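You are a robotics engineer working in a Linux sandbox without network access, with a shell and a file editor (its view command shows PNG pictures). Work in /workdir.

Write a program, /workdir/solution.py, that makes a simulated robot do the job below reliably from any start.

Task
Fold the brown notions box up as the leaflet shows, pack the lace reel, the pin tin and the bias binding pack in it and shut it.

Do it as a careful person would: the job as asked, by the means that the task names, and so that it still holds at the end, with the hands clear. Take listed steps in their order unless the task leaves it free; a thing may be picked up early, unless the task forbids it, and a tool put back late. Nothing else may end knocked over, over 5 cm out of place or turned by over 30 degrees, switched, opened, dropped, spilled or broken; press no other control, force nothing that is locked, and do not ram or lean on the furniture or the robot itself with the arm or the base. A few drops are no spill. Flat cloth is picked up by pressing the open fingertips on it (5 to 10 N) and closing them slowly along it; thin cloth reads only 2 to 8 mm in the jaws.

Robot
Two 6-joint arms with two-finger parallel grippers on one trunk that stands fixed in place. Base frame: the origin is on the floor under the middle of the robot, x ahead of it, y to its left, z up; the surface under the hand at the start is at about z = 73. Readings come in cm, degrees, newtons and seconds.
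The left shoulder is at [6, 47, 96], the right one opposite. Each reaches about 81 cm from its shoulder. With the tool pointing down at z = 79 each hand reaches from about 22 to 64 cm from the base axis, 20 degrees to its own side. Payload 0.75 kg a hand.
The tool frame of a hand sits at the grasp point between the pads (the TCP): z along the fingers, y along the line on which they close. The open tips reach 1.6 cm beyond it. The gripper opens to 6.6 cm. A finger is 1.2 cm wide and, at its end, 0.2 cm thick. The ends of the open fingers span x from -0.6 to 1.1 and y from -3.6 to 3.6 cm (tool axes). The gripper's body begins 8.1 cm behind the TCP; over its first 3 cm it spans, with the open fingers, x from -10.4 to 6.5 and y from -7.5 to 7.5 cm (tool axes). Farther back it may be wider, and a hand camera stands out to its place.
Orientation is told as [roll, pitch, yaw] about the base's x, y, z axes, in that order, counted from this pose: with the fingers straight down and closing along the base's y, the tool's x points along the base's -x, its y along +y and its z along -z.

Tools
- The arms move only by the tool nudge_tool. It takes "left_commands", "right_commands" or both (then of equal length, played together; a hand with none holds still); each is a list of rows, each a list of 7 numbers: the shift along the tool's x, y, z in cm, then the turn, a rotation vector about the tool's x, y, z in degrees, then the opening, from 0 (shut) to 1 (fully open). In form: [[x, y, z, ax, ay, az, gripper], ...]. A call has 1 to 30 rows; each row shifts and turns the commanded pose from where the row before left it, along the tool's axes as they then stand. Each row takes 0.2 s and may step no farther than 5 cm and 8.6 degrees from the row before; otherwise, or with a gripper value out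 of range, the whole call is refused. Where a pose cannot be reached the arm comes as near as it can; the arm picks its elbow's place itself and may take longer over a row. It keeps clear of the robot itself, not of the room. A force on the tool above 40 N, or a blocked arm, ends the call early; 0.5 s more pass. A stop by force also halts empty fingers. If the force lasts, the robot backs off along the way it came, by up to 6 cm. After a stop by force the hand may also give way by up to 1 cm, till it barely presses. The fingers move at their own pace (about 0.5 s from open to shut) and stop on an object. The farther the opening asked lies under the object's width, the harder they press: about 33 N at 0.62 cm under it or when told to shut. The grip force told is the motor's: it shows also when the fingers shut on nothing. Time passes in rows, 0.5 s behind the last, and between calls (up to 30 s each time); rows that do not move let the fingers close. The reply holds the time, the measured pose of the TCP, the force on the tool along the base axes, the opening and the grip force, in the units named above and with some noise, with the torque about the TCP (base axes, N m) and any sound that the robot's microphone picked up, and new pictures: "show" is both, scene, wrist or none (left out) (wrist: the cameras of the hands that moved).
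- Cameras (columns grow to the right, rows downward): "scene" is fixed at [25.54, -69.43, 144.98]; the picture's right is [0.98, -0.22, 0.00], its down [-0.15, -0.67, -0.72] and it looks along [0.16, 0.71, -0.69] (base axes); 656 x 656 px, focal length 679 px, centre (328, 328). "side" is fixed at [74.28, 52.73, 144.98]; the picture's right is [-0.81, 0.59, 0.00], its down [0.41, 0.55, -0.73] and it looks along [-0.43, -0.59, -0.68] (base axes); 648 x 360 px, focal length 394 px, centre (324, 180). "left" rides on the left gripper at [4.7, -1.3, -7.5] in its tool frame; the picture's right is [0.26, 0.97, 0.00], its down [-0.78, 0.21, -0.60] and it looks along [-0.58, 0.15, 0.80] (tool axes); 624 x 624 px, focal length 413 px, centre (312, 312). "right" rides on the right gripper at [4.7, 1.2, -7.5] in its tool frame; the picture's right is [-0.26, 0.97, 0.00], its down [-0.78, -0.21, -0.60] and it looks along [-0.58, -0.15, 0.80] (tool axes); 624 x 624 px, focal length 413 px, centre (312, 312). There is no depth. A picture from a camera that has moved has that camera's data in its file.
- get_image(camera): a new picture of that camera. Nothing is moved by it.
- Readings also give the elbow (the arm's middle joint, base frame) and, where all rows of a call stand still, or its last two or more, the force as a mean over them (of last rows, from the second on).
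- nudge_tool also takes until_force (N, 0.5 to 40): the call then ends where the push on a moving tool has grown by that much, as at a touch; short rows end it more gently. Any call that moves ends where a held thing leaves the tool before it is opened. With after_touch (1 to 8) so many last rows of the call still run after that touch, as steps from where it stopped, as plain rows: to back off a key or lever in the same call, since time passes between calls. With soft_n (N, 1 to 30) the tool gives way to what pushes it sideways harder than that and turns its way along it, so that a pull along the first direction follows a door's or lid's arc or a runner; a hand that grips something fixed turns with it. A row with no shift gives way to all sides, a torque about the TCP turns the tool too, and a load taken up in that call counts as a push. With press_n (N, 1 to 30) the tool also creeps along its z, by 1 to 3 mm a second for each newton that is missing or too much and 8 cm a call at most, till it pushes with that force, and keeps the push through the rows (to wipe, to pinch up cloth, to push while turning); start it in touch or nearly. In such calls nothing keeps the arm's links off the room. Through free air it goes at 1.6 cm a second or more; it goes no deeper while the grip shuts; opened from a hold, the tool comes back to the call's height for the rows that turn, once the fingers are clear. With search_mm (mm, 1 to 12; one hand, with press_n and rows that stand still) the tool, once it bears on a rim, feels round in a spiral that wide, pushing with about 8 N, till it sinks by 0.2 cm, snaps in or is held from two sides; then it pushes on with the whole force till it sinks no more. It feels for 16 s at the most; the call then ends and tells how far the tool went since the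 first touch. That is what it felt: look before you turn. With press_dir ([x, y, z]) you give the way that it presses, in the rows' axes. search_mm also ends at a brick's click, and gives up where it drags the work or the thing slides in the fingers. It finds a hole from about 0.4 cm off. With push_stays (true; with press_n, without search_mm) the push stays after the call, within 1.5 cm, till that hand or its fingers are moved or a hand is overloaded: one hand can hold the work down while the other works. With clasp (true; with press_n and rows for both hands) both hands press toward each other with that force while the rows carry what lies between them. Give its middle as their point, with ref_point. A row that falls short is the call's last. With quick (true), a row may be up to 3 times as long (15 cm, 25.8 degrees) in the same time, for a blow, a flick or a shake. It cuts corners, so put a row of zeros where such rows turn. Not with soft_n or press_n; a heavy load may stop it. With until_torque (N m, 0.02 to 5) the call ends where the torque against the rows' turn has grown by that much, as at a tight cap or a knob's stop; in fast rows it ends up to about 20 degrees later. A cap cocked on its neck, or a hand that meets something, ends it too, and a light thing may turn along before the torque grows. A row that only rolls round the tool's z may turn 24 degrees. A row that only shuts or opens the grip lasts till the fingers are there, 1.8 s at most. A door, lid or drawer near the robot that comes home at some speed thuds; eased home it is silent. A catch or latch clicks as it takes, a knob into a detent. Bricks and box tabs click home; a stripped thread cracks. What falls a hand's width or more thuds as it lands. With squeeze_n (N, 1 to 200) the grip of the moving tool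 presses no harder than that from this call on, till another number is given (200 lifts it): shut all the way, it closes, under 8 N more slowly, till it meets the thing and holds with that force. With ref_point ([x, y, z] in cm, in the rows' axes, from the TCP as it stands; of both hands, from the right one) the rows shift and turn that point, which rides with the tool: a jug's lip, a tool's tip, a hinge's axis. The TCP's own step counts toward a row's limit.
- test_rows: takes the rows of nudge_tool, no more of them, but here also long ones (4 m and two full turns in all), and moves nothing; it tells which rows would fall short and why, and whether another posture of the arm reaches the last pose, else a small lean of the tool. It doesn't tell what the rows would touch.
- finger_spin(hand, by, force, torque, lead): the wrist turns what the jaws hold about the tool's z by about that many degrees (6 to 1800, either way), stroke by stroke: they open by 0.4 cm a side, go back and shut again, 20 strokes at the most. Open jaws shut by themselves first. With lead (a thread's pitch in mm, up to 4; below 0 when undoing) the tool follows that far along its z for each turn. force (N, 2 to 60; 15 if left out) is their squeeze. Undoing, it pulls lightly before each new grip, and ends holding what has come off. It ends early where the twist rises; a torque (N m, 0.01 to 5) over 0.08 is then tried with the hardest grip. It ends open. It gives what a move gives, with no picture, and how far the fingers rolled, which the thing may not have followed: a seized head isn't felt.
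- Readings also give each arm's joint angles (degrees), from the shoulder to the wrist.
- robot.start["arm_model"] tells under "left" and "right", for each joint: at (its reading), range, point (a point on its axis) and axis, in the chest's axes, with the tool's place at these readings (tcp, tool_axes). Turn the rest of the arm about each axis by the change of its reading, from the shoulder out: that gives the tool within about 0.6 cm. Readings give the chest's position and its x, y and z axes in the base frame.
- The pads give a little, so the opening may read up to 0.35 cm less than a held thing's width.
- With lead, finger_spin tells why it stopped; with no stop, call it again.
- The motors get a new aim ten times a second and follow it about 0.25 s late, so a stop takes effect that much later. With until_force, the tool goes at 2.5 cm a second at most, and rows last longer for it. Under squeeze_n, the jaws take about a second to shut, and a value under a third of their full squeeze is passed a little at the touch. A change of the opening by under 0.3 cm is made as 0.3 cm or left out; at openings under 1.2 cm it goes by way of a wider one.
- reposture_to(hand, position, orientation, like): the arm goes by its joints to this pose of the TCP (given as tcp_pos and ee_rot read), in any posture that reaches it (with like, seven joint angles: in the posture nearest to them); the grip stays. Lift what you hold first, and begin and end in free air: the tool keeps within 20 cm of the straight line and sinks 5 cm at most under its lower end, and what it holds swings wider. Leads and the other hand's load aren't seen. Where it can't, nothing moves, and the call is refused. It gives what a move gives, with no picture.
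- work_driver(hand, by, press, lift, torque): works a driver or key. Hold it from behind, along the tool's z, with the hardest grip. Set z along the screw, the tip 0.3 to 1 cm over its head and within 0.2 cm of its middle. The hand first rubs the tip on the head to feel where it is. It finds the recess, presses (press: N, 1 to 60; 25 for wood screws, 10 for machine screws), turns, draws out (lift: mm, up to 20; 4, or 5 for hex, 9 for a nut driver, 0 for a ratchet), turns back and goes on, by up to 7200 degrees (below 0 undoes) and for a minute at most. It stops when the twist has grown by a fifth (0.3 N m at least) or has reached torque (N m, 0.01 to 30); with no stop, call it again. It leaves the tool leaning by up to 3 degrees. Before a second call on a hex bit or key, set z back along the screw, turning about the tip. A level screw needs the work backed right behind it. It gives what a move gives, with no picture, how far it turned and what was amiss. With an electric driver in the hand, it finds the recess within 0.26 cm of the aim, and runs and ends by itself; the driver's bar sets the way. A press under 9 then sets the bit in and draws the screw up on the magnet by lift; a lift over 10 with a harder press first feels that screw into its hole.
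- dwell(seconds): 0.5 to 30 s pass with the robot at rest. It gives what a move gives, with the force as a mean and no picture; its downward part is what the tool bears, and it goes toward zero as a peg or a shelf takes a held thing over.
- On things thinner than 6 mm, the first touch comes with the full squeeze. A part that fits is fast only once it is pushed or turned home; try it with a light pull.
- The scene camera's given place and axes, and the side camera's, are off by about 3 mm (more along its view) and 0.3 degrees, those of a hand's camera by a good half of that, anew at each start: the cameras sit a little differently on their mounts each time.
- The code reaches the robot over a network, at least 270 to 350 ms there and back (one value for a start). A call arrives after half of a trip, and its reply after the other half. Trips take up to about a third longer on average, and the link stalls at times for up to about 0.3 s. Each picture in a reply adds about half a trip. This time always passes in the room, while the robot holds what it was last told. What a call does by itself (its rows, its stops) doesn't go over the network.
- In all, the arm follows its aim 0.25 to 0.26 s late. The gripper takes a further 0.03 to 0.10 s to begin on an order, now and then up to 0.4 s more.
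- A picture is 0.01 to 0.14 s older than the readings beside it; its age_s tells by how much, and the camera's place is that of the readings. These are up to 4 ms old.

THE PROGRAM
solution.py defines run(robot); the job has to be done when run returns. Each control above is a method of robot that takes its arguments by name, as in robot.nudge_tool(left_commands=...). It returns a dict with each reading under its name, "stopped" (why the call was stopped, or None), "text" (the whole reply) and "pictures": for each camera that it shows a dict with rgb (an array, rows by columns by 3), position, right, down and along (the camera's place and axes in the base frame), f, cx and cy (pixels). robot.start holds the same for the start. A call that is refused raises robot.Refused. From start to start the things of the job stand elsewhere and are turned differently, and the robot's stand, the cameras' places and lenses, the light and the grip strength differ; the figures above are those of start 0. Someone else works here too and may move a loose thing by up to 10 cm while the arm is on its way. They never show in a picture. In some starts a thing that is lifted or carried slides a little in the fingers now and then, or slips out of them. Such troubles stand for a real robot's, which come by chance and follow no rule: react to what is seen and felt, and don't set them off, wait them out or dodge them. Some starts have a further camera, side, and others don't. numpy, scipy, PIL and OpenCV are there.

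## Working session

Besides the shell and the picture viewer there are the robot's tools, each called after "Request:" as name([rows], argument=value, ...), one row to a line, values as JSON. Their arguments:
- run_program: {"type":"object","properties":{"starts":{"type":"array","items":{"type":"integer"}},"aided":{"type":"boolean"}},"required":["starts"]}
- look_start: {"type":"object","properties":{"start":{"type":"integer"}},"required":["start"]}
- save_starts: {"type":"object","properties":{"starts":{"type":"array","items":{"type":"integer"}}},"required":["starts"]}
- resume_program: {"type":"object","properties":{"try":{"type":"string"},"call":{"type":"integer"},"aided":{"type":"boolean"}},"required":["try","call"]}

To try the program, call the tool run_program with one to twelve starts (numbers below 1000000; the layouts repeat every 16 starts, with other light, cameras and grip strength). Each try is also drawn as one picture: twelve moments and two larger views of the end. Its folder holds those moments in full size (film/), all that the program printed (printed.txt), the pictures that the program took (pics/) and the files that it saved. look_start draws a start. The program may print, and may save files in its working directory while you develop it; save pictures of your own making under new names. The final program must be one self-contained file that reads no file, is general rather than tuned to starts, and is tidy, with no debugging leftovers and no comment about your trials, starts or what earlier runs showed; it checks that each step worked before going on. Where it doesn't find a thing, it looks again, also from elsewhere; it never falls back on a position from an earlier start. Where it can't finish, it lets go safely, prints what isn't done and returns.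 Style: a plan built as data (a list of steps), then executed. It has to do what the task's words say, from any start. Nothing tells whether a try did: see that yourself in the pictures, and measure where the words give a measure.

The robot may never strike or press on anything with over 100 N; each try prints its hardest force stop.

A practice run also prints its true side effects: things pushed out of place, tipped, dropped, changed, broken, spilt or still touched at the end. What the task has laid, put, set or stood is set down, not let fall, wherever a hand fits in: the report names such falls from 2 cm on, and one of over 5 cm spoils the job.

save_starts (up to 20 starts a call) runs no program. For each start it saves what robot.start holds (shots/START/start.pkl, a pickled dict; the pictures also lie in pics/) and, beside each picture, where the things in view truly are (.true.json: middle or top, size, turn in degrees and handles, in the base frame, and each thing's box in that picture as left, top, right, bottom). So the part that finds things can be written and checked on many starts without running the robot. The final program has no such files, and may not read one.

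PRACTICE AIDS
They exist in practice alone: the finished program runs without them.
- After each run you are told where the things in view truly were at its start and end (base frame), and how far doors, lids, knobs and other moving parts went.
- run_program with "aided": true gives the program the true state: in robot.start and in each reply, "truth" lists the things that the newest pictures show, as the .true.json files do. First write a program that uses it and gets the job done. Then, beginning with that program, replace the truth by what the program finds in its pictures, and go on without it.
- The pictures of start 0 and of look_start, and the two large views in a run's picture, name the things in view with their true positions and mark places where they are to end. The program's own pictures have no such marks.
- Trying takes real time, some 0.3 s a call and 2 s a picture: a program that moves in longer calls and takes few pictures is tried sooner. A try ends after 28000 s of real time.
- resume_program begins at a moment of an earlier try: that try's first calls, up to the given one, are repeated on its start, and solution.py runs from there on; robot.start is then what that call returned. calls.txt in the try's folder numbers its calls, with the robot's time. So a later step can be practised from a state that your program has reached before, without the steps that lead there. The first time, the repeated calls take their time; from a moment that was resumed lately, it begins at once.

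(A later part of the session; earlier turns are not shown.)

```bash
cd /workdir; cat src/00_head* src/10_arm*
```

```text
"""Fold the notions box, pack the lace reel, the pin tin and the bias binding pack, and shut it.

The job is the list PLAN at the end of the file. Every step looks at the box with a hand camera,
acts, looks again to check the result, and is repeated if the check fails.

Units are cm, degrees and newtons. The box has its own frame: u across, v from the front wall
toward the lid, z up from the middle of the floor card. Points of a panel are given as they lie in
the flat blank.
"""
import itertools
from collections import namedtuple
from contextlib import suppress
from functools import cached_property, partial

import cv2
import numpy as np
from scipy.spatial import cKDTree
from scipy.spatial.transform import Rotation


class Trouble(Exception):
    """A step did not come out as it should."""


# ---------------------------------------------------------------------------------- geometry

X, Y, UP = np.eye(3)
TABLE = 73.0


def unit(vector):
    return np.asarray(vector, float) / np.linalg.norm(vector)


def cos(angle):
    return np.cos(np.radians(angle))


def sin(angle):
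    return np.sin(np.radians(angle))


def atan(y, x):
    return np.degrees(np.arctan2(y, x))


def wrap(angle):
    return (angle + 180) % 360 - 180


def turn(vector):
    """The rotation matrix of a rotation vector."""
    return cv2.Rodrigues(np.radians(np.asarray(vector, float)))[0]


def turn_of(matrix):
    """The rotation vector of a rotation matrix."""
    return Rotation.from_matrix(matrix).as_rotvec(degrees=True)


def heading(angle):
    return np.array([cos(angle), sin(angle), 0.0])


def grid(*axes):
    """All combinations of the given values, one to a row."""
    return np.stack(np.meshgrid(*axes, indexing="ij"), -1).reshape(-1, len(axes))


def span(half, step):
    """Values from -half to half, zero among them."""
    count = int(half / step)
    return np.arange(-count, count + 1) * step


def outside(corners, points):
    """How far points lie outside the convex hull of the corners, seen from above."""
    hull = cv2.convexHull(np.float32([corner[:2] for corner in corners]))
    return -np.array([cv2.pointPolygonTest(hull, (float(point[0]), float(point[1])), True) for point in points])


# ---------------------------------------------------------------------------------- the arms

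TIP = 1.6  # from the TCP to the fingertips
OPEN = 6.6
ROWS = 30  # to a call
TOOL = 19.97  # from the wrist to the TCP
UPPER_ARM = np.array([5.955, 0, 30])
FOREARM = 30.0
LOWEST = np.array([-175, -104, 20, -175, -105, -175])
HIGHEST = np.array([175, 70, 178, 175, 126, 175])
GIVE = np.array([0.87, 0.26, 0.2, 0.69, 0.33, 8.0])  # degrees that each joint yields to a N m
ERROR_SPREAD = np.r_[[1.5] * 6, [0.2] * 3]  # of the joints' zeros and of the camera's turn on its mount
FINGERS_DOWN = np.diag([-1.0, 1.0, -1.0])
HAND_CORNERS = np.vstack([grid((-3, 3), (-7.7, 7.7), (-7.7, -10.2)), grid((6.6,), (-2.6, 2.6), (-7.4, -9.7)),
                          grid((-11.7,), (-2.3, 2.3), (-9.7, -14.2))])
BODY = 15.0, 83.0  # how far forward and up the robot's platform goes


class Aim(namedtuple("Aim", "position axes width load")):
    """A true pose for the tool, an opening, and the force and torque that the tool will meet there."""

    def shifted(self, shift):
        return self._replace(position=self.position + shift)

    def raised(self, height):
        return self.shifted(height * UP).free()

    def opened(self, width):
        return self._replace(width=width)

    def free(self):
        return self._replace(load=np.zeros(6))

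    def against(self, force, point=None):
        lever = TIP * self.axes[:, 2] if point is None else point - self.position
        return self._replace(load=np.r_[force, np.cross(lever, force)])


def clears_body(aim):
    corners = aim.position + HAND_CORNERS @ aim.axes.T
    return np.linalg.norm(np.maximum(corners[:, ::2] - BODY, 0), axis=1).min() > 2.8


def tool_axes(pointing, closing):
    pointing = unit(pointing)
    closing = unit(closing - pointing * (closing @ pointing))
    return np.column_stack([np.cross(closing, pointing), closing, pointing])


def fingertip(point, axes, width=0.0, finger=0, corner=0.0, force=(0, 0, 0)):
    """The aim that brings one fingertip (finger -1 or 1), or the middle between both, to a point."""
    position = point - axes @ [corner, finger * width / 2, TIP]
    return Aim(position, axes, width, None).against(np.asarray(force, float), point)


def low_corner(axes, down=-UP):
    """Where along the tool's x a fingertip first touches a surface that lies in the given direction."""
    return 0.6 * np.clip(axes[:, 0] @ down / 0.05, -1, 1)


class Arm:
    """Kinematics and motion of one arm. Its joints are soft and their zeros are off, so every command
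    is corrected for the calibrated zeros, for gravity, for friction and for the expected load."""

    def __init__(self, link, name, side):
        self.link, self.name, self.side = link, name, side
        model = link.readings["arm_model"][name]
        self.shoulder = np.round(link.readings["chest position"], 1) + model["point"][1]
        self.signs = np.array([-side, 1, 1, -side, 1, -side])
        self.errors, self.camera_shift = np.zeros(9), np.zeros(3)
        self.opening = min(self.width, OPEN)
        self.steady = self.stale = False
        self.adopt()

    def reading(self, name):
        return self.link.readings[f"{self.name}_{name}"]

    @property
    def width(self):
        return self.reading("width")

    def read_pose(self):
        axes = Rotation.from_euler("xyz", self.reading("ee_rot"), degrees=True).as_matrix() @ FINGERS_DOWN
        return np.array(self.reading("tcp_pos")), axes

    def adopt(self):
        """Take the present pose as the target."""
        self.target, self.command = self.joints(), self.read_pose()
        self.friction, self.load, self.drifted = np.zeros(6), np.zeros(6), True

    def chain(self, joints):
        waist = turn(UP * joints[0])
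        upper = waist @ turn(Y * joints[1])
        elbow = self.shoulder + upper @ UPPER_ARM
        fore = upper @ turn(Y * joints[2])
        wrist = elbow + FOREARM * fore[:, 2]
        rolled = fore @ turn(UP * joints[3])
        tool = rolled @ turn(Y * joints[4]) @ turn(UP * joints[5])
        pivots = np.array([self.shoulder, self.shoulder, elbow, elbow, wrist, wrist])
        axes = np.array([UP, waist[:, 1], waist[:, 1], fore[:, 2], rolled[:, 1], tool[:, 2]])
        return wrist + TOOL * tool[:, 2], tool, pivots, axes

    def forward(self, joints):
        return self.chain(joints)[:2]

    def jacobian(self, joints):
        position, _, pivots, axes = self.chain(joints)
        return np.vstack([np.cross(axes, position - pivots).T, axes.T])

    def stretch(self, aim):
        return np.linalg.norm(aim.position - TOOL * aim.axes[:, 2] - self.shoulder)

    def inverse(self, position, axes, near=None):
        """True joint angles for a pose, or None where it is out of reach."""
        wrist = position - TOOL * axes[:, 2] - self.shoulder
        upper, offset = np.linalg.norm(UPPER_ARM), atan(UPPER_ARM[0], UPPER_ARM[2])
        bend = (wrist @ wrist - upper ** 2 - FOREARM ** 2) / (2 * upper * FOREARM)
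        if abs(bend) > 1:
            return None
        bend = np.degrees(np.arccos(bend))
        waist = atan(wrist[1], wrist[0])
        lift = atan(np.hypot(*wrist[:2]), wrist[2]) - atan(FOREARM * sin(bend), upper + FOREARM * cos(bend)) - offset
        rest = (turn(UP * waist) @ turn(Y * (lift + bend + offset))).T @ axes
        joints = np.array([waist, lift, bend + offset, atan(rest[1, 2], rest[0, 2]),
                           atan(np.hypot(rest[0, 2], rest[1, 2]), rest[2, 2]), atan(rest[2, 1], -rest[2, 0])])
        flipped = wrap(joints * [1, 1, 1, 1, -1, 1] + [0, 0, 0, 180, 0, 180])
        if near is not None and np.abs(flipped - near).sum() < np.abs(joints - near).sum():
            joints = flipped
        return joints if (joints > LOWEST + 1).all() and (joints < HIGHEST - 1).all() else None

    def reaches(self, aims, stretch=57.5):
        """Whether the arm can pass through these aims with some play left in every joint."""
        path = [self.inverse(aim.position, aim.axes) for aim in aims]
        if any(joints is None for joints in path) or max(map(self.stretch, aims)) > stretch \
                or not all(map(clears_body, aims)):
            return False
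        path = np.array(path)
        return bool((path[:, 3:] > [-120, 12, -170]).all() and (path[:, 3:] < [120, 120, 170]).all()
                    and (np.abs(np.diff(path, axis=0)) < 120).all())

    def joints(self):
        """The joint readings, sharpened by the finer reading of the tool's pose."""
        joints = np.array(self.reading("joint angles"), float)[[0, 1, 3, 4, 5, 6]] * self.signs
        position, axes = self.forward(joints)
        read_position, read_axes = self.read_pose()
        slope = np.vstack([self.jacobian(joints) * np.r_[[np.radians(2.5)] * 3, 1, 1, 1][:, None], np.eye(6)])
        misfit = np.r_[2.5 * (read_position - position), turn_of(read_axes @ axes.T), np.zeros(6)]
        return joints + np.linalg.lstsq(slope, misfit, rcond=None)[0]

    def pose(self):
        """Where the tool truly is."""
        return Aim(*self.forward(self.joints() + self.errors[:6]), self.width, np.zeros(6))

    def aim(self):
        """Where the tool is meant to be."""
        return Aim(*self.forward(self.target + self.errors[:6]), self.opening, self.load)

    def miss(self, way):
        """How far the tool has stayed off its aim in a direction."""
        return (self.pose().position - self.aim().position) @ way

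    def solve(self, position, axes, near=None):
        joints = self.inverse(position, axes, None if near is None else near + self.errors[:6])
        if joints is None:
            raise Trouble(f"the {self.name} hand cannot reach {np.round(position)}")
        return joints - self.errors[:6]

    def ordered_pose(self):
        """The pose to command so that the arm comes to rest at its target."""
        _, tool, pivots, axes = self.chain(self.target)
        masses = ((0.8, (pivots[1] + pivots[2]) / 2), (0.7, (pivots[2] + pivots[4]) / 2),
                  (0.9, pivots[4] + 7 * tool[:, 2]))
        shoulder, elbow = (sum(np.cross(centre - pivots[joint], -0.0981 * mass * UP) @ axes[joint]
                               for mass, centre in masses[joint - 1:]) for joint in (1, 2))
        sag = np.array([0, 0.145 * shoulder, 0.11 * elbow, 0, 0, 0])
        sticking = self.friction * [0.12, 0.35 + 0.055 * abs(shoulder), 0.3, 0.15, 0.2, 0.15]
        yielding = GIVE * (self.jacobian(self.target).T @ self.load) / 100
        return self.forward(self.target - sag + sticking - yielding)

    def advance(self, joints, opening, load):
        if not self.steady:
            self.friction = np.clip(self.friction + (joints - self.target) / 0.12, -1, 1)
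        self.target, self.opening, self.load = joints, opening, load
        return (*self.ordered_pose(), opening)

    def row_to(self, position, axes, opening):
        """The row that takes the command to a pose, or as far toward it as a row may go."""
        old_position, old_axes = self.command
        shift, spin = old_axes.T @ (position - old_position), turn_of(old_axes.T @ axes)
        share = 1 / max(1, np.linalg.norm(shift) / 4.9, np.linalg.norm(spin) / 8.5)
        self.command = old_position + old_axes @ shift * share, old_axes @ turn(spin * share)
        return [*map(float, np.r_[shift, spin] * share), float(np.clip(opening / OPEN, 0, 1))]

    def rows_needed(self, aim, step, spin):
        start = self.aim()
        return max(1, np.linalg.norm(aim.position - start.position) / step,
                   np.linalg.norm(turn_of(start.axes.T @ aim.axes)) / spin,
                   np.linalg.norm((aim.load - start.load)[:3]) / 5)

    def glide(self, aim, count):
        """Commands for a straight move to an aim."""
        start = self.aim()
        spin = turn_of(start.axes.T @ aim.axes)
        return [self.advance(self.solve(start.position + share * (aim.position - start.position),
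                                        start.axes @ turn(share * spin), self.target),
                             aim.width, start.load + share * (aim.load - start.load))
                for share in np.arange(1, count + 1) / count]

    def go(self, *aims, **options):
        return self.link.move({self: aims}, **options)

    def press(self, force, *aims, way=-UP, push_stays=True, **options):
        """Go through the aims while the tool bears with a force."""
        direction = [float(x) for x in aims[len(aims) // 2].axes.T @ way]
        self.drifted = True
        return self.go(*aims, press_n=float(force), press_dir=direction, push_stays=push_stays, **options)

    def bear_down(self, pressing, force):
        """Press harder step by step, until the reading shows a force on top of the joints' friction.
        pressing gives the aim for a load. Gives the load that it took."""
        for load in np.linspace(0.6, 1, 4) * force:
            self.go(pressing(load * UP), step=1)
            if self.reading("ft_force")[2] > force + 9:
                break
        return load

    def home_in(self, aim):
        """Go to an aim and make up for what the readings show to be missing sideways. Gives that correction."""
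        shift = np.zeros(3)
        for _ in range(4):
            self.go(*[aim.shifted(shift)] * 2, step=1)
            miss = (aim.position - self.pose().position) * [1, 1, 0]
            if np.linalg.norm(miss) < 0.12:
                break
            shift = shift + 0.8 * miss
        return shift

    def brace(self, way):
        """From now on, allow for the joints' friction as for a motion in this direction."""
        self.friction, self.steady = np.sign(np.linalg.solve(self.jacobian(self.target), np.r_[way, 0, 0, 0])), True
        self.friction[[0, 3, 5]] = 0

    def settle(self):
        """Set the command afresh, in free air, after it has crept or been reset."""
        self.steady, self.load, self.friction = False, np.zeros(6), np.sign(self.target - self.joints())
        position, axes = self.ordered_pose()
        angles = Rotation.from_matrix(axes @ FINGERS_DOWN).as_euler("xyz", degrees=True)
        self.link.call("reposture_to", hand=self.name, position=position.tolist(), orientation=angles.tolist(),
                       like=np.insert(self.target * self.signs, 2, 0).tolist())
        self.command, self.drifted = (position, axes), False

    def rise(self, height):
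        """Lift the fingertips straight up to a height."""
        aim = self.aim()
        self.steady = False
        lift = height - (aim.position + TIP * aim.axes[:, 2])[2]
        if lift > 0.3:
            self.go(aim.free(), self.within_reach(aim.raised(lift)), step=3)
        if self.drifted:
            self.settle()

    def within_reach(self, aim):
        """The aim, drawn in toward the shoulder as far as the arm needs."""
        inward = unit((self.shoulder - aim.position) * [1, 1, 0])
        while self.stretch(aim) > 59.3 and (self.shoulder - aim.position) @ inward > 10:
            aim = aim.shifted(0.5 * inward)
        return aim

    def travel(self, aim, height=82.0, **options):
        """Rise, swing over by the joints with the fingertips above a height, and come down to the aim."""
        self.rise(height)
        above = self.within_reach(aim.raised(max(0, height - (aim.position + TIP * aim.axes[:, 2])[2])))
        start, goal = self.target, self.solve(above.position, above.axes)
        count = int(max(self.rows_needed(above, 4, 7), np.abs(goal - start).max() / 6)) + 1
        path = []
        for share in np.arange(1, count + 1) / count:
            position, axes = self.forward(start + share * (goal - start) + self.errors[:6])
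            lack = max(0, height - (position + TIP * axes[:, 2])[2])
            path.append(self.within_reach(Aim(position + lack * UP, axes, aim.width, np.zeros(6))))
        if np.linalg.norm(above.position - aim.position) > 0.01:
            path.append(aim.free())
        self.go(*path, step=4.5, spin=8, **options)

    def picture(self):
        return View(self.link.call("get_image", camera=self.name)["pictures"][self.name], self)


class Link:
    """The robot with its two arms and its latest readings."""

    def __init__(self, robot):
        self.robot, self.readings, self.sounds = robot, dict(robot.start), ""
        self.arms = [Arm(self, "left", 1), Arm(self, "right", -1)]

    def call(self, control, **arguments):
        try:
            reply = getattr(self.robot, control)(**arguments)
        except self.robot.Refused as refusal:
            for arm in self.arms:
                arm.drifted = True
            raise Trouble(f"{control} was refused: {refusal}") from refusal
        self.readings.update(reply)
        self.sounds += reply.get("heard") or ""
        return reply

    def fixed_views(self):
        names = [name for name in self.robot.start["pictures"] if name not in ("left", "right")]
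        return [View(self.call("get_image", camera=name)["pictures"][name]) for name in names]

    def move(self, ways, step=2.5, spin=5.0, **options):
        """Take one or both arms through their aims, in step with each other."""
        commands = {arm: [] for arm in ways}
        try:
            for index in range(max(map(len, ways.values()))):
                aims = {arm: way[min(index, len(way) - 1)] for arm, way in ways.items()}
                count = int(np.ceil(max(arm.rows_needed(aim, step, spin) for arm, aim in aims.items()) - 1e-3))
                for arm, aim in aims.items():
                    commands[arm] += arm.glide(aim, count)
        except Trouble:
            for arm in ways:
                arm.target, arm.load, arm.drifted = arm.joints(), np.zeros(6), True
            raise
        done, total = 0, len(next(iter(commands.values())))
        while done < total:
            self.restore([arm for arm in self.arms if arm not in ways])
            reply = self.call("nudge_tool", **options, **{
                f"{arm.name}_commands": [arm.row_to(*command) for command in planned[done:done + ROWS]]
                for arm, planned in commands.items()})
            stopped = reply["stopped"] or ""
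            if stopped:
                for arm in self.arms:
                    arm.command, arm.drifted, arm.stale = arm.read_pose(), True, arm not in ways
            if "left the tool" in stopped:
                done += int(stopped.split("row ")[1].split()[0])
            elif stopped or "out of reach" in reply["text"]:
                for arm in ways:
                    arm.adopt()
                raise Trouble(stopped or "an arm fell short of its aim")
            else:
                done += ROWS

    def restore(self, arms):
        """A stop resets both commands; give an idle arm its own back, so that it goes on holding."""
        for arm in arms:
            if arm.stale:
                arm.stale = False
                command = (*arm.ordered_pose(), arm.opening)
                self.call("nudge_tool", **{f"{arm.name}_commands": [arm.row_to(*command) for _ in range(2)]})
```

```bash
cd /workdir; cat src/20_box* src/50_job* src/90_plan* src/dev_log.py
```

```text
# ---------------------------------------------------------------------------------- the box

SKIN = 0.15  # half the thickness of the card
TABS = 3.1, 6.4  # where the inner wall's tabs and the floor's slots begin and end, to either side

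Panel = namedtuple("Panel", "parent hinge outward length outline")


def blank_panels():
    """The panels of the blank. Each outline runs anticlockwise and begins with the hinge."""
    middle = {
        "floor": (None, 0, 0, [(8.65, -6.9), (8.65, 6.9)]),
        "front wall": ("floor", -6.9, -1, [(8.74, -6.9), (8.74, -11.7)]),
        "wall top": ("front wall", -11.7, -1, [(8.37, -11.7), (8.37, -12.41)]),
        "inner wall": ("wall top", -12.41, -1, [(8.33, -12.41), (8.12, -17.0)]),
        "back wall": ("floor", 6.9, 1, [(8.65, 6.9), (8.65, 11.7)]),
        "lid": ("back wall", 11.7, 1, [(8.2, 11.7), (8.2, 24.5)]),
        "flap": ("lid", 24.5, 1, [(7.7, 24.5), (6.6, 28.45)]),
    }
    paired = {
        "side": ("floor", (8.65, 0), (1, 0), 4.8, [(8.65, 6.57), (8.65, -6.57), (13.45, -6.57), (13.45, 6.57)]),
        "front ear": ("side", (8.65, -6.57), (0, -1), 6.0,
                      [(13.28, -6.57), (8.95, -6.57), (8.95, -12.55), (12.28, -12.55), (13.28, -10.5)]),
        "back ear": ("side", (8.65, 6.57), (0, 1), 5.4,
                     [(8.95, 6.57), (13.28, 6.57), (13.28, 10.1), (12.28, 12.0), (8.95, 12.0)]),
        "wing": ("lid", (8.2, 19.3), (1, 0), 4.0,
                 [(8.2, 23.7), (8.2, 12.1), (9.3, 12.5), (10.4, 13.4), (11.4, 14.8), (12.2, 16.5), (12.2, 22.2)]),
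    }
    panels = {}
    for name, (parent, v, way, (near, far)) in middle.items():
        outline = np.array([(-near[0], near[1]), near, far, (-far[0], far[1])])
        if way < 0:
            outline = outline * [-1, 1]
        panels[name] = Panel(parent, v * Y, way * Y, abs(far[1] - near[1]), outline)
    for (name, (parent, hinge, outward, length, outline)), (word, way) in itertools.product(
            paired.items(), (("left", -1), ("right", 1))):
        outline = np.array(outline) * [way, 1]
        if way < 0:
            outline = np.roll(outline[::-1], 2, 0)
        panels[f"{word} {name}"] = Panel(parent if parent in middle else f"{word} {parent}",
                                         np.array([way * hinge[0], hinge[1], 0]),
                                         np.array([way * outward[0], outward[1], 0]), length, outline)
    return panels


PANELS = blank_panels()
NAMES = list(PANELS)


class Box:
    """The place of the box (x, y, yaw) and the angle of each crease, 0 when flat."""

    def __init__(self, place, angles=None):
        self.place = np.array(place, float)
        self.angles = {name: 0.0 for name in PANELS} | (angles or {})
        self.frames = {}

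    def __getitem__(self, name):
        return self.angles[name]

    def bent(self, angles):
        return Box(self.place, self.angles | angles)

    def moved(self, place):
        return Box(place, self.angles)

    def frame(self, name="floor"):
        """The rotation and shift that take points of the flat blank to where this panel has them."""
        if name not in self.frames:
            parent, hinge, outward, _, _ = PANELS[name]
            if parent is None:
                self.frames[name] = turn(UP * self.place[2]), np.array([*self.place[:2], TABLE + SKIN])
            else:
                axes, origin = self.frame(parent)
                fold = turn(np.array([outward[1], -outward[0], 0]) * self.angles[name])
                self.frames[name] = axes @ fold, origin + axes @ (hinge - fold @ hinge)
        return self.frames[name]

    def point(self, name, u, v, z=0.0):
        axes, origin = self.frame(name)
        return origin + axes @ [u, v, z]

    def outside(self, name, distance, gap=0.0, along=0.0):
        """The point on a panel's outer face at a distance from its hinge, or a gap off that face."""
        _, hinge, outward, _, _ = PANELS[name]
        return self.point(name, *(hinge + distance * outward + along * np.cross(outward, UP) - (SKIN + gap) * UP))

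    def normal(self, name):
        """The way that a panel moves when it is folded further."""
        return self.frame(name)[0][:, 2]

    def hinge(self, name):
        """The middle of a panel's hinge, and the way that the panel points when it is unfolded."""
        parent, hinge, outward, _, _ = PANELS[name]
        return self.point(parent, *hinge), self.frame(parent)[0] @ outward

    @property
    def across(self):
        return heading(self.place[2])

    @property
    def backward(self):
        return heading(self.place[2] + 90)

    def footprint(self):
        """The corners of all panels, seen from above."""
        return np.array([self.point(name, *corner)[:2] for name in PANELS for corner in PANELS[name].outline])


def edge_samples(spacing=0.4):
    """Points along all edges of the card: the panel, the point, the edge's outward normal, and the panel
    whose crease runs there (the floor's number for a free edge)."""
    rows = []
    for number, (name, panel) in enumerate(PANELS.items()):
        for index, (start, end) in enumerate(zip(panel.outline, np.roll(panel.outline, -1, 0))):
            length, way = np.linalg.norm(end - start), unit(end - start)
            for distance in np.arange(0.3, length - 0.25, spacing):
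                point, normal = np.r_[start + distance * way, 0], np.array([way[1], -way[0], 0])
                joined = [k for k, child in enumerate(PANELS.values())
                          if child.parent == name and child.outward @ normal > 0.99]
                crease = number if index == 0 and panel.parent else joined[0] if joined else 0
                if name == "inner wall" and normal[1] < -0.99 and TABS[0] < abs(point[0]) < TABS[1]:
                    point += 0.27 * normal
                rows.append((number, point, normal, crease))
    for way, u, (v, facing) in itertools.product((-1, 1), np.arange(*TABS, spacing), ((-6.0, -1), (-6.45, 1))):
        rows.append((0, np.array([way * u, v, 0]), facing * Y, 0))
    return [np.array(column) for column in zip(*rows)]


EDGE_PANEL, EDGE_POINT, EDGE_NORMAL, EDGE_CREASE = edge_samples()


# ---------------------------------------------------------------------------------- looking

SIGHT = unit([-0.4, 0, 0.92])  # the clearest line of sight of a hand camera, in tool axes
EYE = np.array([4.7, 0, -7.5])
HIGH = 95.0  # a height that clears the raised lid

# roll of the tool, lean along the arm, lean across it, distance of the camera
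CALIBRATION_VIEWS = [(0, 0, 0, 30), (75, 10, 0, 24), (40, -10, -15, 24), (0, 15, -28, 27),
                     (0, 25, 0, 29), (0, 12, 28, 27), (-75, 10, 0, 24), (-125, 20, 0, 27)]
SURVEY_SPOTS = [(46, 32), (60, 30), (36, 42), (54, 46), (36, 22), (62, 14)]


class Job:
    """What is known of the box and the goods, and which hand has which part."""

    def __init__(self, robot):
        self.link = Link(robot)
        self.arms = self.link.arms
        self.box = None
        self.calibrated = False
        self.troubled = False  # whether the last attempt at a step was broken off
        self.traction = 1.0  # how much of the fingers' motion the blank followed when it was last slid
        self.goods = {}  # where each thing lies on the table
        self.packed = {}  # where each thing lies in the box
        self.placed = set()  # the things that were set down in the box, not dropped into it
        self.grasp = None  # the thing that is being carried
        self.table = None  # the points of the table top with nothing on them but the box and the goods
        self.holding = {}  # the arms that hold the box, and how
        self.creased = set()  # the panels that have been bent as far as they need

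    @property
    def clicks(self):
        return self.link.sounds.count("click")

    @property
    def way(self):
        """1 if the lid lies toward the robot's left, else -1."""
        return 1 if self.box.backward[1] > 0 else -1

    @property
    def front(self):
        """The arm on the side of the front wall."""
        return self.arms[self.way > 0]

    @property
    def back(self):
        return self.arms[self.way < 0]

    def named(self, name):
        """The name of a panel that is given as near or far, seen from the robot."""
        near, far = ("left", "right")[::self.way]
        return name.replace("near", near).replace("far", far)

    def other(self, arm):
        return self.arms[arm.side > 0]

    def station(self, spot):
        """The place of a box for a spot (x, y, yaw) that is given as for a lid toward the robot's left."""
        return np.array([spot[0], self.way * spot[1], 90 + self.way * (spot[2] - 90)])

    def on_table(self, points):
        return cKDTree(self.table).query(np.asarray(points)[:, :2])[0] < 0.75

    @property
    def front_station(self):
        """Where the blank is best worked on, as far as the table leaves room beyond its front end."""
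        for y in (-14, -13, -12, -11):
            box = Box(self.station((38.3, y, 0)))
            if self.on_table([box.point("floor", u, v) for u, v in grid(span(4, 1), range(-20, -14))]).mean() > 0.97:
                break
        return box.place


def bearing(arm, point):
    return atan(point[1] - arm.shoulder[1], point[0] - arm.shoulder[0])


def leaning(direction, lean):
    """Tool axes with the fingers leaning in a direction and the jaws level."""
    return tool_axes(heading(direction) * sin(lean) - UP * cos(lean), heading(direction + 90))


def arm_axes(arm, point, lean=0.0, sideways=0.0, roll=0.0):
    """Tool axes that lean away from the shoulder, and sideways, on the way to a point."""
    direction = bearing(arm, point)
    return turn(heading(direction) * sideways * arm.side) @ leaning(direction, lean) @ turn(UP * roll * arm.side)


def looking_at(arm, point, axes, distance):
    """The aim from which the open hand's camera sees a point, or as near to it as the arm reaches."""
    aim = Aim(point - axes @ (EYE + distance * SIGHT), axes, OPEN, np.zeros(6))
    inward = unit((arm.shoulder - point) * [1, 1, 0])
    while arm.stretch(aim) > 57:
        aim = aim.shifted(inward)
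    return aim


def least_lean(arm, plan, leans=range(0, 50, 5), stretch=56.5):
    """The first lean for which the arm reaches all the aims of a plan."""
    for lean in leans:
        if arm.reaches(plan(lean), stretch):
            return lean
    raise Trouble(f"the work is out of the {arm.name} hand's reach")


def rest(job, *arms):
    """Take the given hands, unless they hold the box, up and out of the way."""
    for arm in arms:
        aim = Aim(np.array([30, 33 * arm.side, 99.0]), FINGERS_DOWN, OPEN, np.zeros(6))
        if arm not in job.holding and arm.rows_needed(aim, 0.5, 2) > 1:
            arm.travel(aim, HIGH)


def each_of(names, *angles):
    return [dict(zip(names, values)) for values in angles]


def fits(box, views):
    gain, counted = box_agreement(box, views)
    return counted > 25 and gain > 0.55 * counted


def see(job, views, *names, swing=35, guesses=({},)):
    """Bring the place of the box, and the angles of the named creases, up to date. Guesses are sets of
    angles, for when the creases may have ended in quite different ways."""
    def follow(guess):
        box = search_place(guess, views, guess.place + grid(span(1.6, 0.4), span(1.6, 0.4), span(6, 1.5)), 0.3)
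        for name in names * min(2, len(names)):
            least = max(-18 * ("ear" in name), guess[name] - swing)
            box = search_angle(box, views, name, least, min(guess[name] + swing, 112))
        return fit_box(box, views, loose=names)

    def best(boxes):
        return max(map(follow, boxes), key=lambda box: box_agreement(box, views) @ [1, -0.4])

    guesses = [job.box.bent(angles) for angles in guesses]
    job.box = best(guesses)
    if not fits(job.box, views):
        wide, places = views + job.link.fixed_views(), guesses[0].place + grid(span(13, 1), span(13, 1), span(45, 5))
        job.box = best(search_place(guess, wide, places, 0.9) for guess in guesses)
    return fits(job.box, views)


def look(job, arm, point, *names, axes=None, distance=21.0, height=82.0, **options):
    """Look at a point of the box, and from farther off if what is seen there does not fit. Gives the view."""
    for farther, roll in ((0, 0), (8, 25), (12, -25)):
        tool = arm_axes(arm, point) if axes is None else axes
        arm.travel(looking_at(arm, point, tool @ turn(UP * roll), distance + farther), height)
        view = arm.picture()
        if see(job, [view], *names, **options):
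            return view
    raise Trouble("the box is not seen as expected")


def calibrate(job):
    """Find the blank, look at it from several sides with each hand, and learn the arms' errors."""
    rest(job, *job.arms)
    fixed = job.link.fixed_views()
    box, views = find_blank(fixed), []
    for arm in job.arms:
        spot = min((box.point("floor", 0, v) for v in (-6, 17)), key=lambda p: np.linalg.norm(p - arm.shoulder))
        spot[0] = min(spot[0], 44)
        for roll, lean, sideways, distance in CALIBRATION_VIEWS:
            aim = looking_at(arm, spot, arm_axes(arm, spot, lean, sideways, roll), distance)
            if arm.reaches([aim]):
                arm.travel(aim)
                views.append(arm.picture())
        rest(job, arm)
    job.box = fit_calibration(box, job.arms, views)
    job.calibrated = sum(fits(job.box, [view]) for view in views) >= len(views) - 1


def survey(job):
    """Look over the table until all goods that are not packed have been found, and note where it is bare."""
    views, job.goods = [], {}
    rest(job, *job.arms)
    for number, (x, y) in enumerate(SURVEY_SPOTS):
        for arm in job.arms:
            if arm not in job.holding:
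                spot = np.array([x, y * arm.side, TABLE])
                arm.travel(looking_at(arm, spot, arm_axes(arm, spot), 34), HIGH)
                views.append(arm.picture())
        fresh = views[-len(job.arms):] + (job.link.fixed_views() if number == 1 else [])
        for name, view in itertools.product(GOODS, fresh):
            if name not in job.goods and name not in job.packed:
                place = spot_good(GOODS[name], view)
                if place is not None:
                    job.goods[name] = place
        views += fresh[len(job.arms):]
        if number and len(job.goods) + len(job.packed) == len(GOODS):
            break
    if job.table is None or not job.holding:
        points = grid(np.arange(20, 76.0), np.arange(-60, 61.0), [TABLE])
        free = bare_table(views, points) | (outside(job.box.footprint(), points) < 1.5) & (points[:, 0] > 29)
        for name, place in job.goods.items():
            free |= np.linalg.norm(points[:, :2] - place[:2], axis=1) < radius(GOODS[name]) + 2
        job.table = points[free, :2]
    rest(job, *job.arms)


# ---------------------------------------------------------------------------------- the plan

# A step is tried until its check holds. One that is not vital only prepares the way for later steps.
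Step = namedtuple("Step", "title action done tries vital", defaults=[True])


def for_each(names, title, action, done, *more):
    def bound(function, name):
        return lambda job: function(job, job.named(name))

    return [Step(title.format(name), bound(action, name), bound(done, name), *more) for name in names]


def stands(least):
    return lambda job, name: job.box[name] >= least


PLAN = [
    Step("find the blank", calibrate, lambda job: job.calibrated, 3),
    Step("find the goods", survey, lambda job: len(job.goods) == len(GOODS), 2, False),
    *for_each(GOODS, "get the {} out of the way", move_aside, lambda job, name: not in_the_way(job, name), 4, False),
    Step("lay the blank ready", slide_blank, lambda job: stands_at(job, job.front_station), 7, False),
    *for_each(("near side", "far side"), "fold the {} up", raise_side, stands(78), 15),
    *for_each(("near front ear", "far front ear", "near back ear", "far back ear"),
              "fold the {} in", fold_ear, stands(72), 3),
    Step("lift the inner wall", lift_inner_wall, lambda job: job.box["inner wall"] >= 22, 7),
    Step("fold the front wall up", raise_front_wall, lambda job: job.box["front wall"] > 30, 3),
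    Step("crease the wall top", crease_wall_top, lambda job: job.box["wall top"] > 20, 2, False),
    Step("roll the inner wall over", roll_inner_wall, lambda job: job.box["front wall"] > 78, 5),
    Step("lock the tabs", lock_tabs, lambda job: job.clicks and job.front not in job.holding, 4),
    Step("press the tabs home", seat_tabs, lambda job: "wall top" in job.creased, 2, False),
    *for_each(("far back ear", "near back ear"), "set the {} square", square_ear,
              lambda job, name: name in job.creased and job.box[name] >= 85, 3),
    Step("fold the back wall up", raise_back_wall, lambda job: job.box["back wall"] > 30, 3),
    *for_each(("far wing", "near wing"), "crease the {}", fold_wing, stands(86), 7),
    Step("crease the flap", fold_flap, lambda job: job.box["flap"] > 38, 3),
    Step("stand the box ready for packing", stand_box, is_ready, 3),
    *for_each(GOODS, "pack the {}", pack, is_packed, 7),
    Step("shut the lid", shut_lid, is_shut, 4),
]


def back_off(job):
    """Free every hand that does not hold the box, and lift it clear."""
    put_back(job)
    for arm in job.arms:
        if arm not in job.holding:
            with suppress(Trouble):
                aim, arm.steady = arm.aim().free(), False
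                widths = np.linspace(arm.width, OPEN, 6) if arm.width > 0.1 else [0]
                arm.go(*map(aim.opened, widths), aim.opened(widths[-1]).shifted(-3 * aim.axes[:, 2]), squeeze_n=200)
            with suppress(Trouble):
                arm.rise(HIGH)


def carry_out(job, step):
    for _ in range(step.tries):
        if step.done(job):
            return True
        try:
            step.action(job)
            job.troubled = False
        except Trouble as trouble:
            job.troubled = True
            print(f"{step.title}: {trouble}")
            back_off(job)
    return step.done(job)


def execute(job, plan):
    for number, step in enumerate(plan):
        if not carry_out(job, step) and step.vital:
            print("Not done: " + "; ".join(step.title for step in plan[number:] if step.vital))
            break
    else:
        print("The box is folded, packed and shut.")
    job.holding.clear()
    back_off(job)
    with suppress(Trouble):
        rest(job, *job.arms)


def run(robot):
    execute(Job(robot), PLAN)


# ---- development only
import pickle, time, sys, base64, zlib, traceback
np.set_printoptions(precision=2, suppress=True, linewidth=220)
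SHORT={'left side':'LS','right side':'RS','left front ear':'LF','right front ear':'RF','left back ear':'LB','right back ear':'RB','front wall':'FW','wall top':'WT','inner wall':'IW','back wall':'BW','lid':'LID','left wing':'LW','right wing':'RW','flap':'FL'}
class Dev: loud=False; n=0; truth={}; log=None; tag=''; now={}; job=None; states={}; last={}; gauge=None; watch=None; low=9; keys='FW WT IW RF LF RS LS'; step=0; start=None; stop=None; seen={}
_print=print
def print(*a,**k):
    with open('log.txt','a') as f: _print(*a,**k,file=f)
    if Dev.loud or (a and str(a[0]).startswith(('Not done','The box is','stop at'))): _print(*[str(x)[:400 if Dev.loud else 90] for x in a],**k)
_call=Link.call
def call(self,control,**kw):
    Dev.n+=1
    try: r=_call(self,control,**kw)
    except Trouble: Dev.n-=1; raise
    if control!='get_image' and Dev.job:
        with open('trace.txt','a') as f:
            for a in self.arms:
                if f'{a.name}_commands' in kw or kw.get('hand')==a.name:
                    P,A=a.pose(),a.aim(); f.write(f"{Dev.n} {Dev.tag[:14]} {a.name[0]} rows={len(kw.get(a.name+'_commands',[]))} pn={kw.get('press_n','')} tip={(P.position+TIP*P.axes[:,2]).round(2)} off={(P.position-A.position).round(2)} rot={turn_of(P.axes@A.axes.T).round(1)} F={np.array(a.reading('ft_force')).round(0)} w={a.width} g={a.reading('gripper_force')} {(r['stopped'] or '')[:40]} {r.get('heard') or ''}\n")
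    ex=[l for l in r['text'].split('\n') if l.startswith(('stopped','heard')) or 'out of reach' in l] if control!='test_rows' else []
    ex=[e[:110] for e in ex if 'left the tool' not in e or Dev.tag.startswith(('get','pack'))]
    if ex: print(f'   #{Dev.n}',*ex)
    if r.get('pictures'):
        t=r.get('truth') or []
        t=t.get('things',t) if isinstance(t,dict) else t
        Dev.now={x['name'].replace('brown notions box','').strip().replace('lid flap','flap').replace('lid wing','wing') or 'box':x for x in t if x['name']!='lid'}; Dev.truth.update(Dev.now); Dev.seen.update(Dev.now)
        if Dev.log is None: Dev.log=open('log.pkl','wb')
        j=Dev.job
        pickle.dump(dict(n=Dev.n,tag=Dev.tag,rd={k:v for k,v in self.readings.items() if k not in('pictures','truth','text')},pics={k:{a:b for a,b in p.items() if a!='rgb'} for k,p in r['pictures'].items()},truth=Dev.now,errors=[a.errors for a in self.arms],shift=[a.camera_shift for a in self.arms],box=(j.box.place,j.box.angles) if j and j.box else None),Dev.log); Dev.log.flush()
    if control=='nudge_tool' and Dev.watch and Dev.tag.startswith(Dev.watch):
        A=[a for a in self.arms if f'{a.name}_commands' in kw]; b=Dev.job.box; ax,o=b.frame(); t=''
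        for a in A:
            p,R,w,_=a.pose(); T=[ax.T@(p+R@[0,f*w/2,TIP]-o) for f in(-1,1)]
            if T[0][2]<Dev.low and Dev.job.holding.get(a) not in('flap','lid'): t+=f" {a.name[0]} {T[0].round(1)}{T[1].round(1) if w>.6 else ''} F={np.array(a.reading('ft_force')).round(0)} g={a.reading('gripper_force'):.0f}"
        if t: show(Dev.job,t,Dev.keys)
    return r
Link.call=call
def compare(job,tag=''):
    b=job.box; T=Dev.seen; Dev.seen={}; d=''
    if b is None: return
    if 'box' in T:
        d=b.place-[*T['box']['centre'][:2],T['box']['yaw']]; d[2]=(d[2]+90)%180-90; d=d.round(1)
    o=[]
    for k,s in SHORT.items():
        t=T[k].get('now') if k in T else None; bad=t is not None and abs(t-b[k])>3.5
        if bad or abs(b[k]-Dev.last.get(k,0))>3: o.append(f'{s}={b[k]:.0f}'+(f'/{t:.0f}' if t is not None else '')+'!'*int(bad)); Dev.last[k]=b[k]
    print(f"{tag} #{Dev.n} t={job.link.readings['time_s']:.0f}",b.place.round(1),d,*o)
def peek(job,cam,tag=''):
    job.link.call('get_image',camera=cam); print('   peek',tag,Dev.n,*(f"{s}={Dev.now[k]['now']:.0f}" for k,s in SHORT.items() if k in Dev.now and abs(Dev.now[k]['now']-job.box[k])>2.5),Dev.now.get('box',{}).get('centre'),Dev.now.get('box',{}).get('yaw'))
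def snapshot(job):
    A=[{k:v for k,v in a.__dict__.items() if k!='link'} for a in job.arms]
    J={k:v for k,v in job.__dict__.items() if k not in('link','arms','holding','box','grasp')}
    return dict(sounds=job.link.sounds,n=Dev.n,step=Dev.tag,arms=A,job=J,box=job.box and (job.box.place,job.box.angles),holding={a.name:v for a,v in job.holding.items()},model={k:job.link.readings[k] for k in('arm_model','chest position')},cams=list(job.link.robot.start['pictures']))
class Stop(Exception): pass
_carry=carry_out
def carry_out(job,step):
    if Dev.stop and step.title.startswith(Dev.stop): raise Stop
    def act(job):
        Dev.tag=step.title; Dev.states[Dev.n]=pickle.dumps(snapshot(job)); pickle.dump(Dev.states,open('states.pkl','wb')); n=Dev.n
        try: step.action(job)
        finally: compare(job,f'{n}:{step.title[:26]}')
    return _carry(job,step._replace(action=act))
class Resumed:
    def __init__(s,r,S): s._r=r; s.start={**r.start,**S['model'],'pictures':dict.fromkeys(S['cams'])}
    def __getattr__(s,k): return getattr(s._r,k)
def make_job(robot):
    if not Dev.start: job=Dev.job=Job(robot); return job,0
    S=pickle.loads(zlib.decompress(base64.b64decode(Dev.start))); job=Dev.job=Job(Resumed(robot,S)); Dev.n=S['n']
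    for a,d in zip(job.arms,S['arms']): a.__dict__.update(d)
    S['job'].pop('clicks',0); job.link.sounds=S.get('sounds',''); job.__dict__.update(S['job']); job.packed=dict(job.packed); job.box=S['box'] and Box(*S['box']); job.holding={a:S['holding'][a.name].replace('front wall','far end') for a in job.arms if a.name in S['holding']}
    if job.box: Dev.last=dict(job.box.angles)
    S['step']=Dev.step or S['step']
    return job,[s.title.startswith(S['step']) for s in PLAN].index(True)
def run(robot):
    job,first=make_job(robot)
    try: execute(job,PLAN[first:])
    except Stop: Dev.states[Dev.n]=pickle.dumps(dict(snapshot(job),step=[s.title for s in PLAN if s.title.startswith(Dev.stop or Dev.tag)][0])); pickle.dump(Dev.states,open('states.pkl','wb')); print('stop at',Dev.n)
def show(job,tag='',keys='FW WT IW RF LF RS LS BW LID',cam='scene'):
    job.link.call('get_image',camera=cam); N={SHORT[k]:v for k,v in Dev.now.items() if k in SHORT}; b=Dev.now.get('box',{})
    print(' ',Dev.n,*(f"{s}={N[s]['now']:.1f}" for s in keys.split() if s in N),*b.get('centre',()),tag)
```

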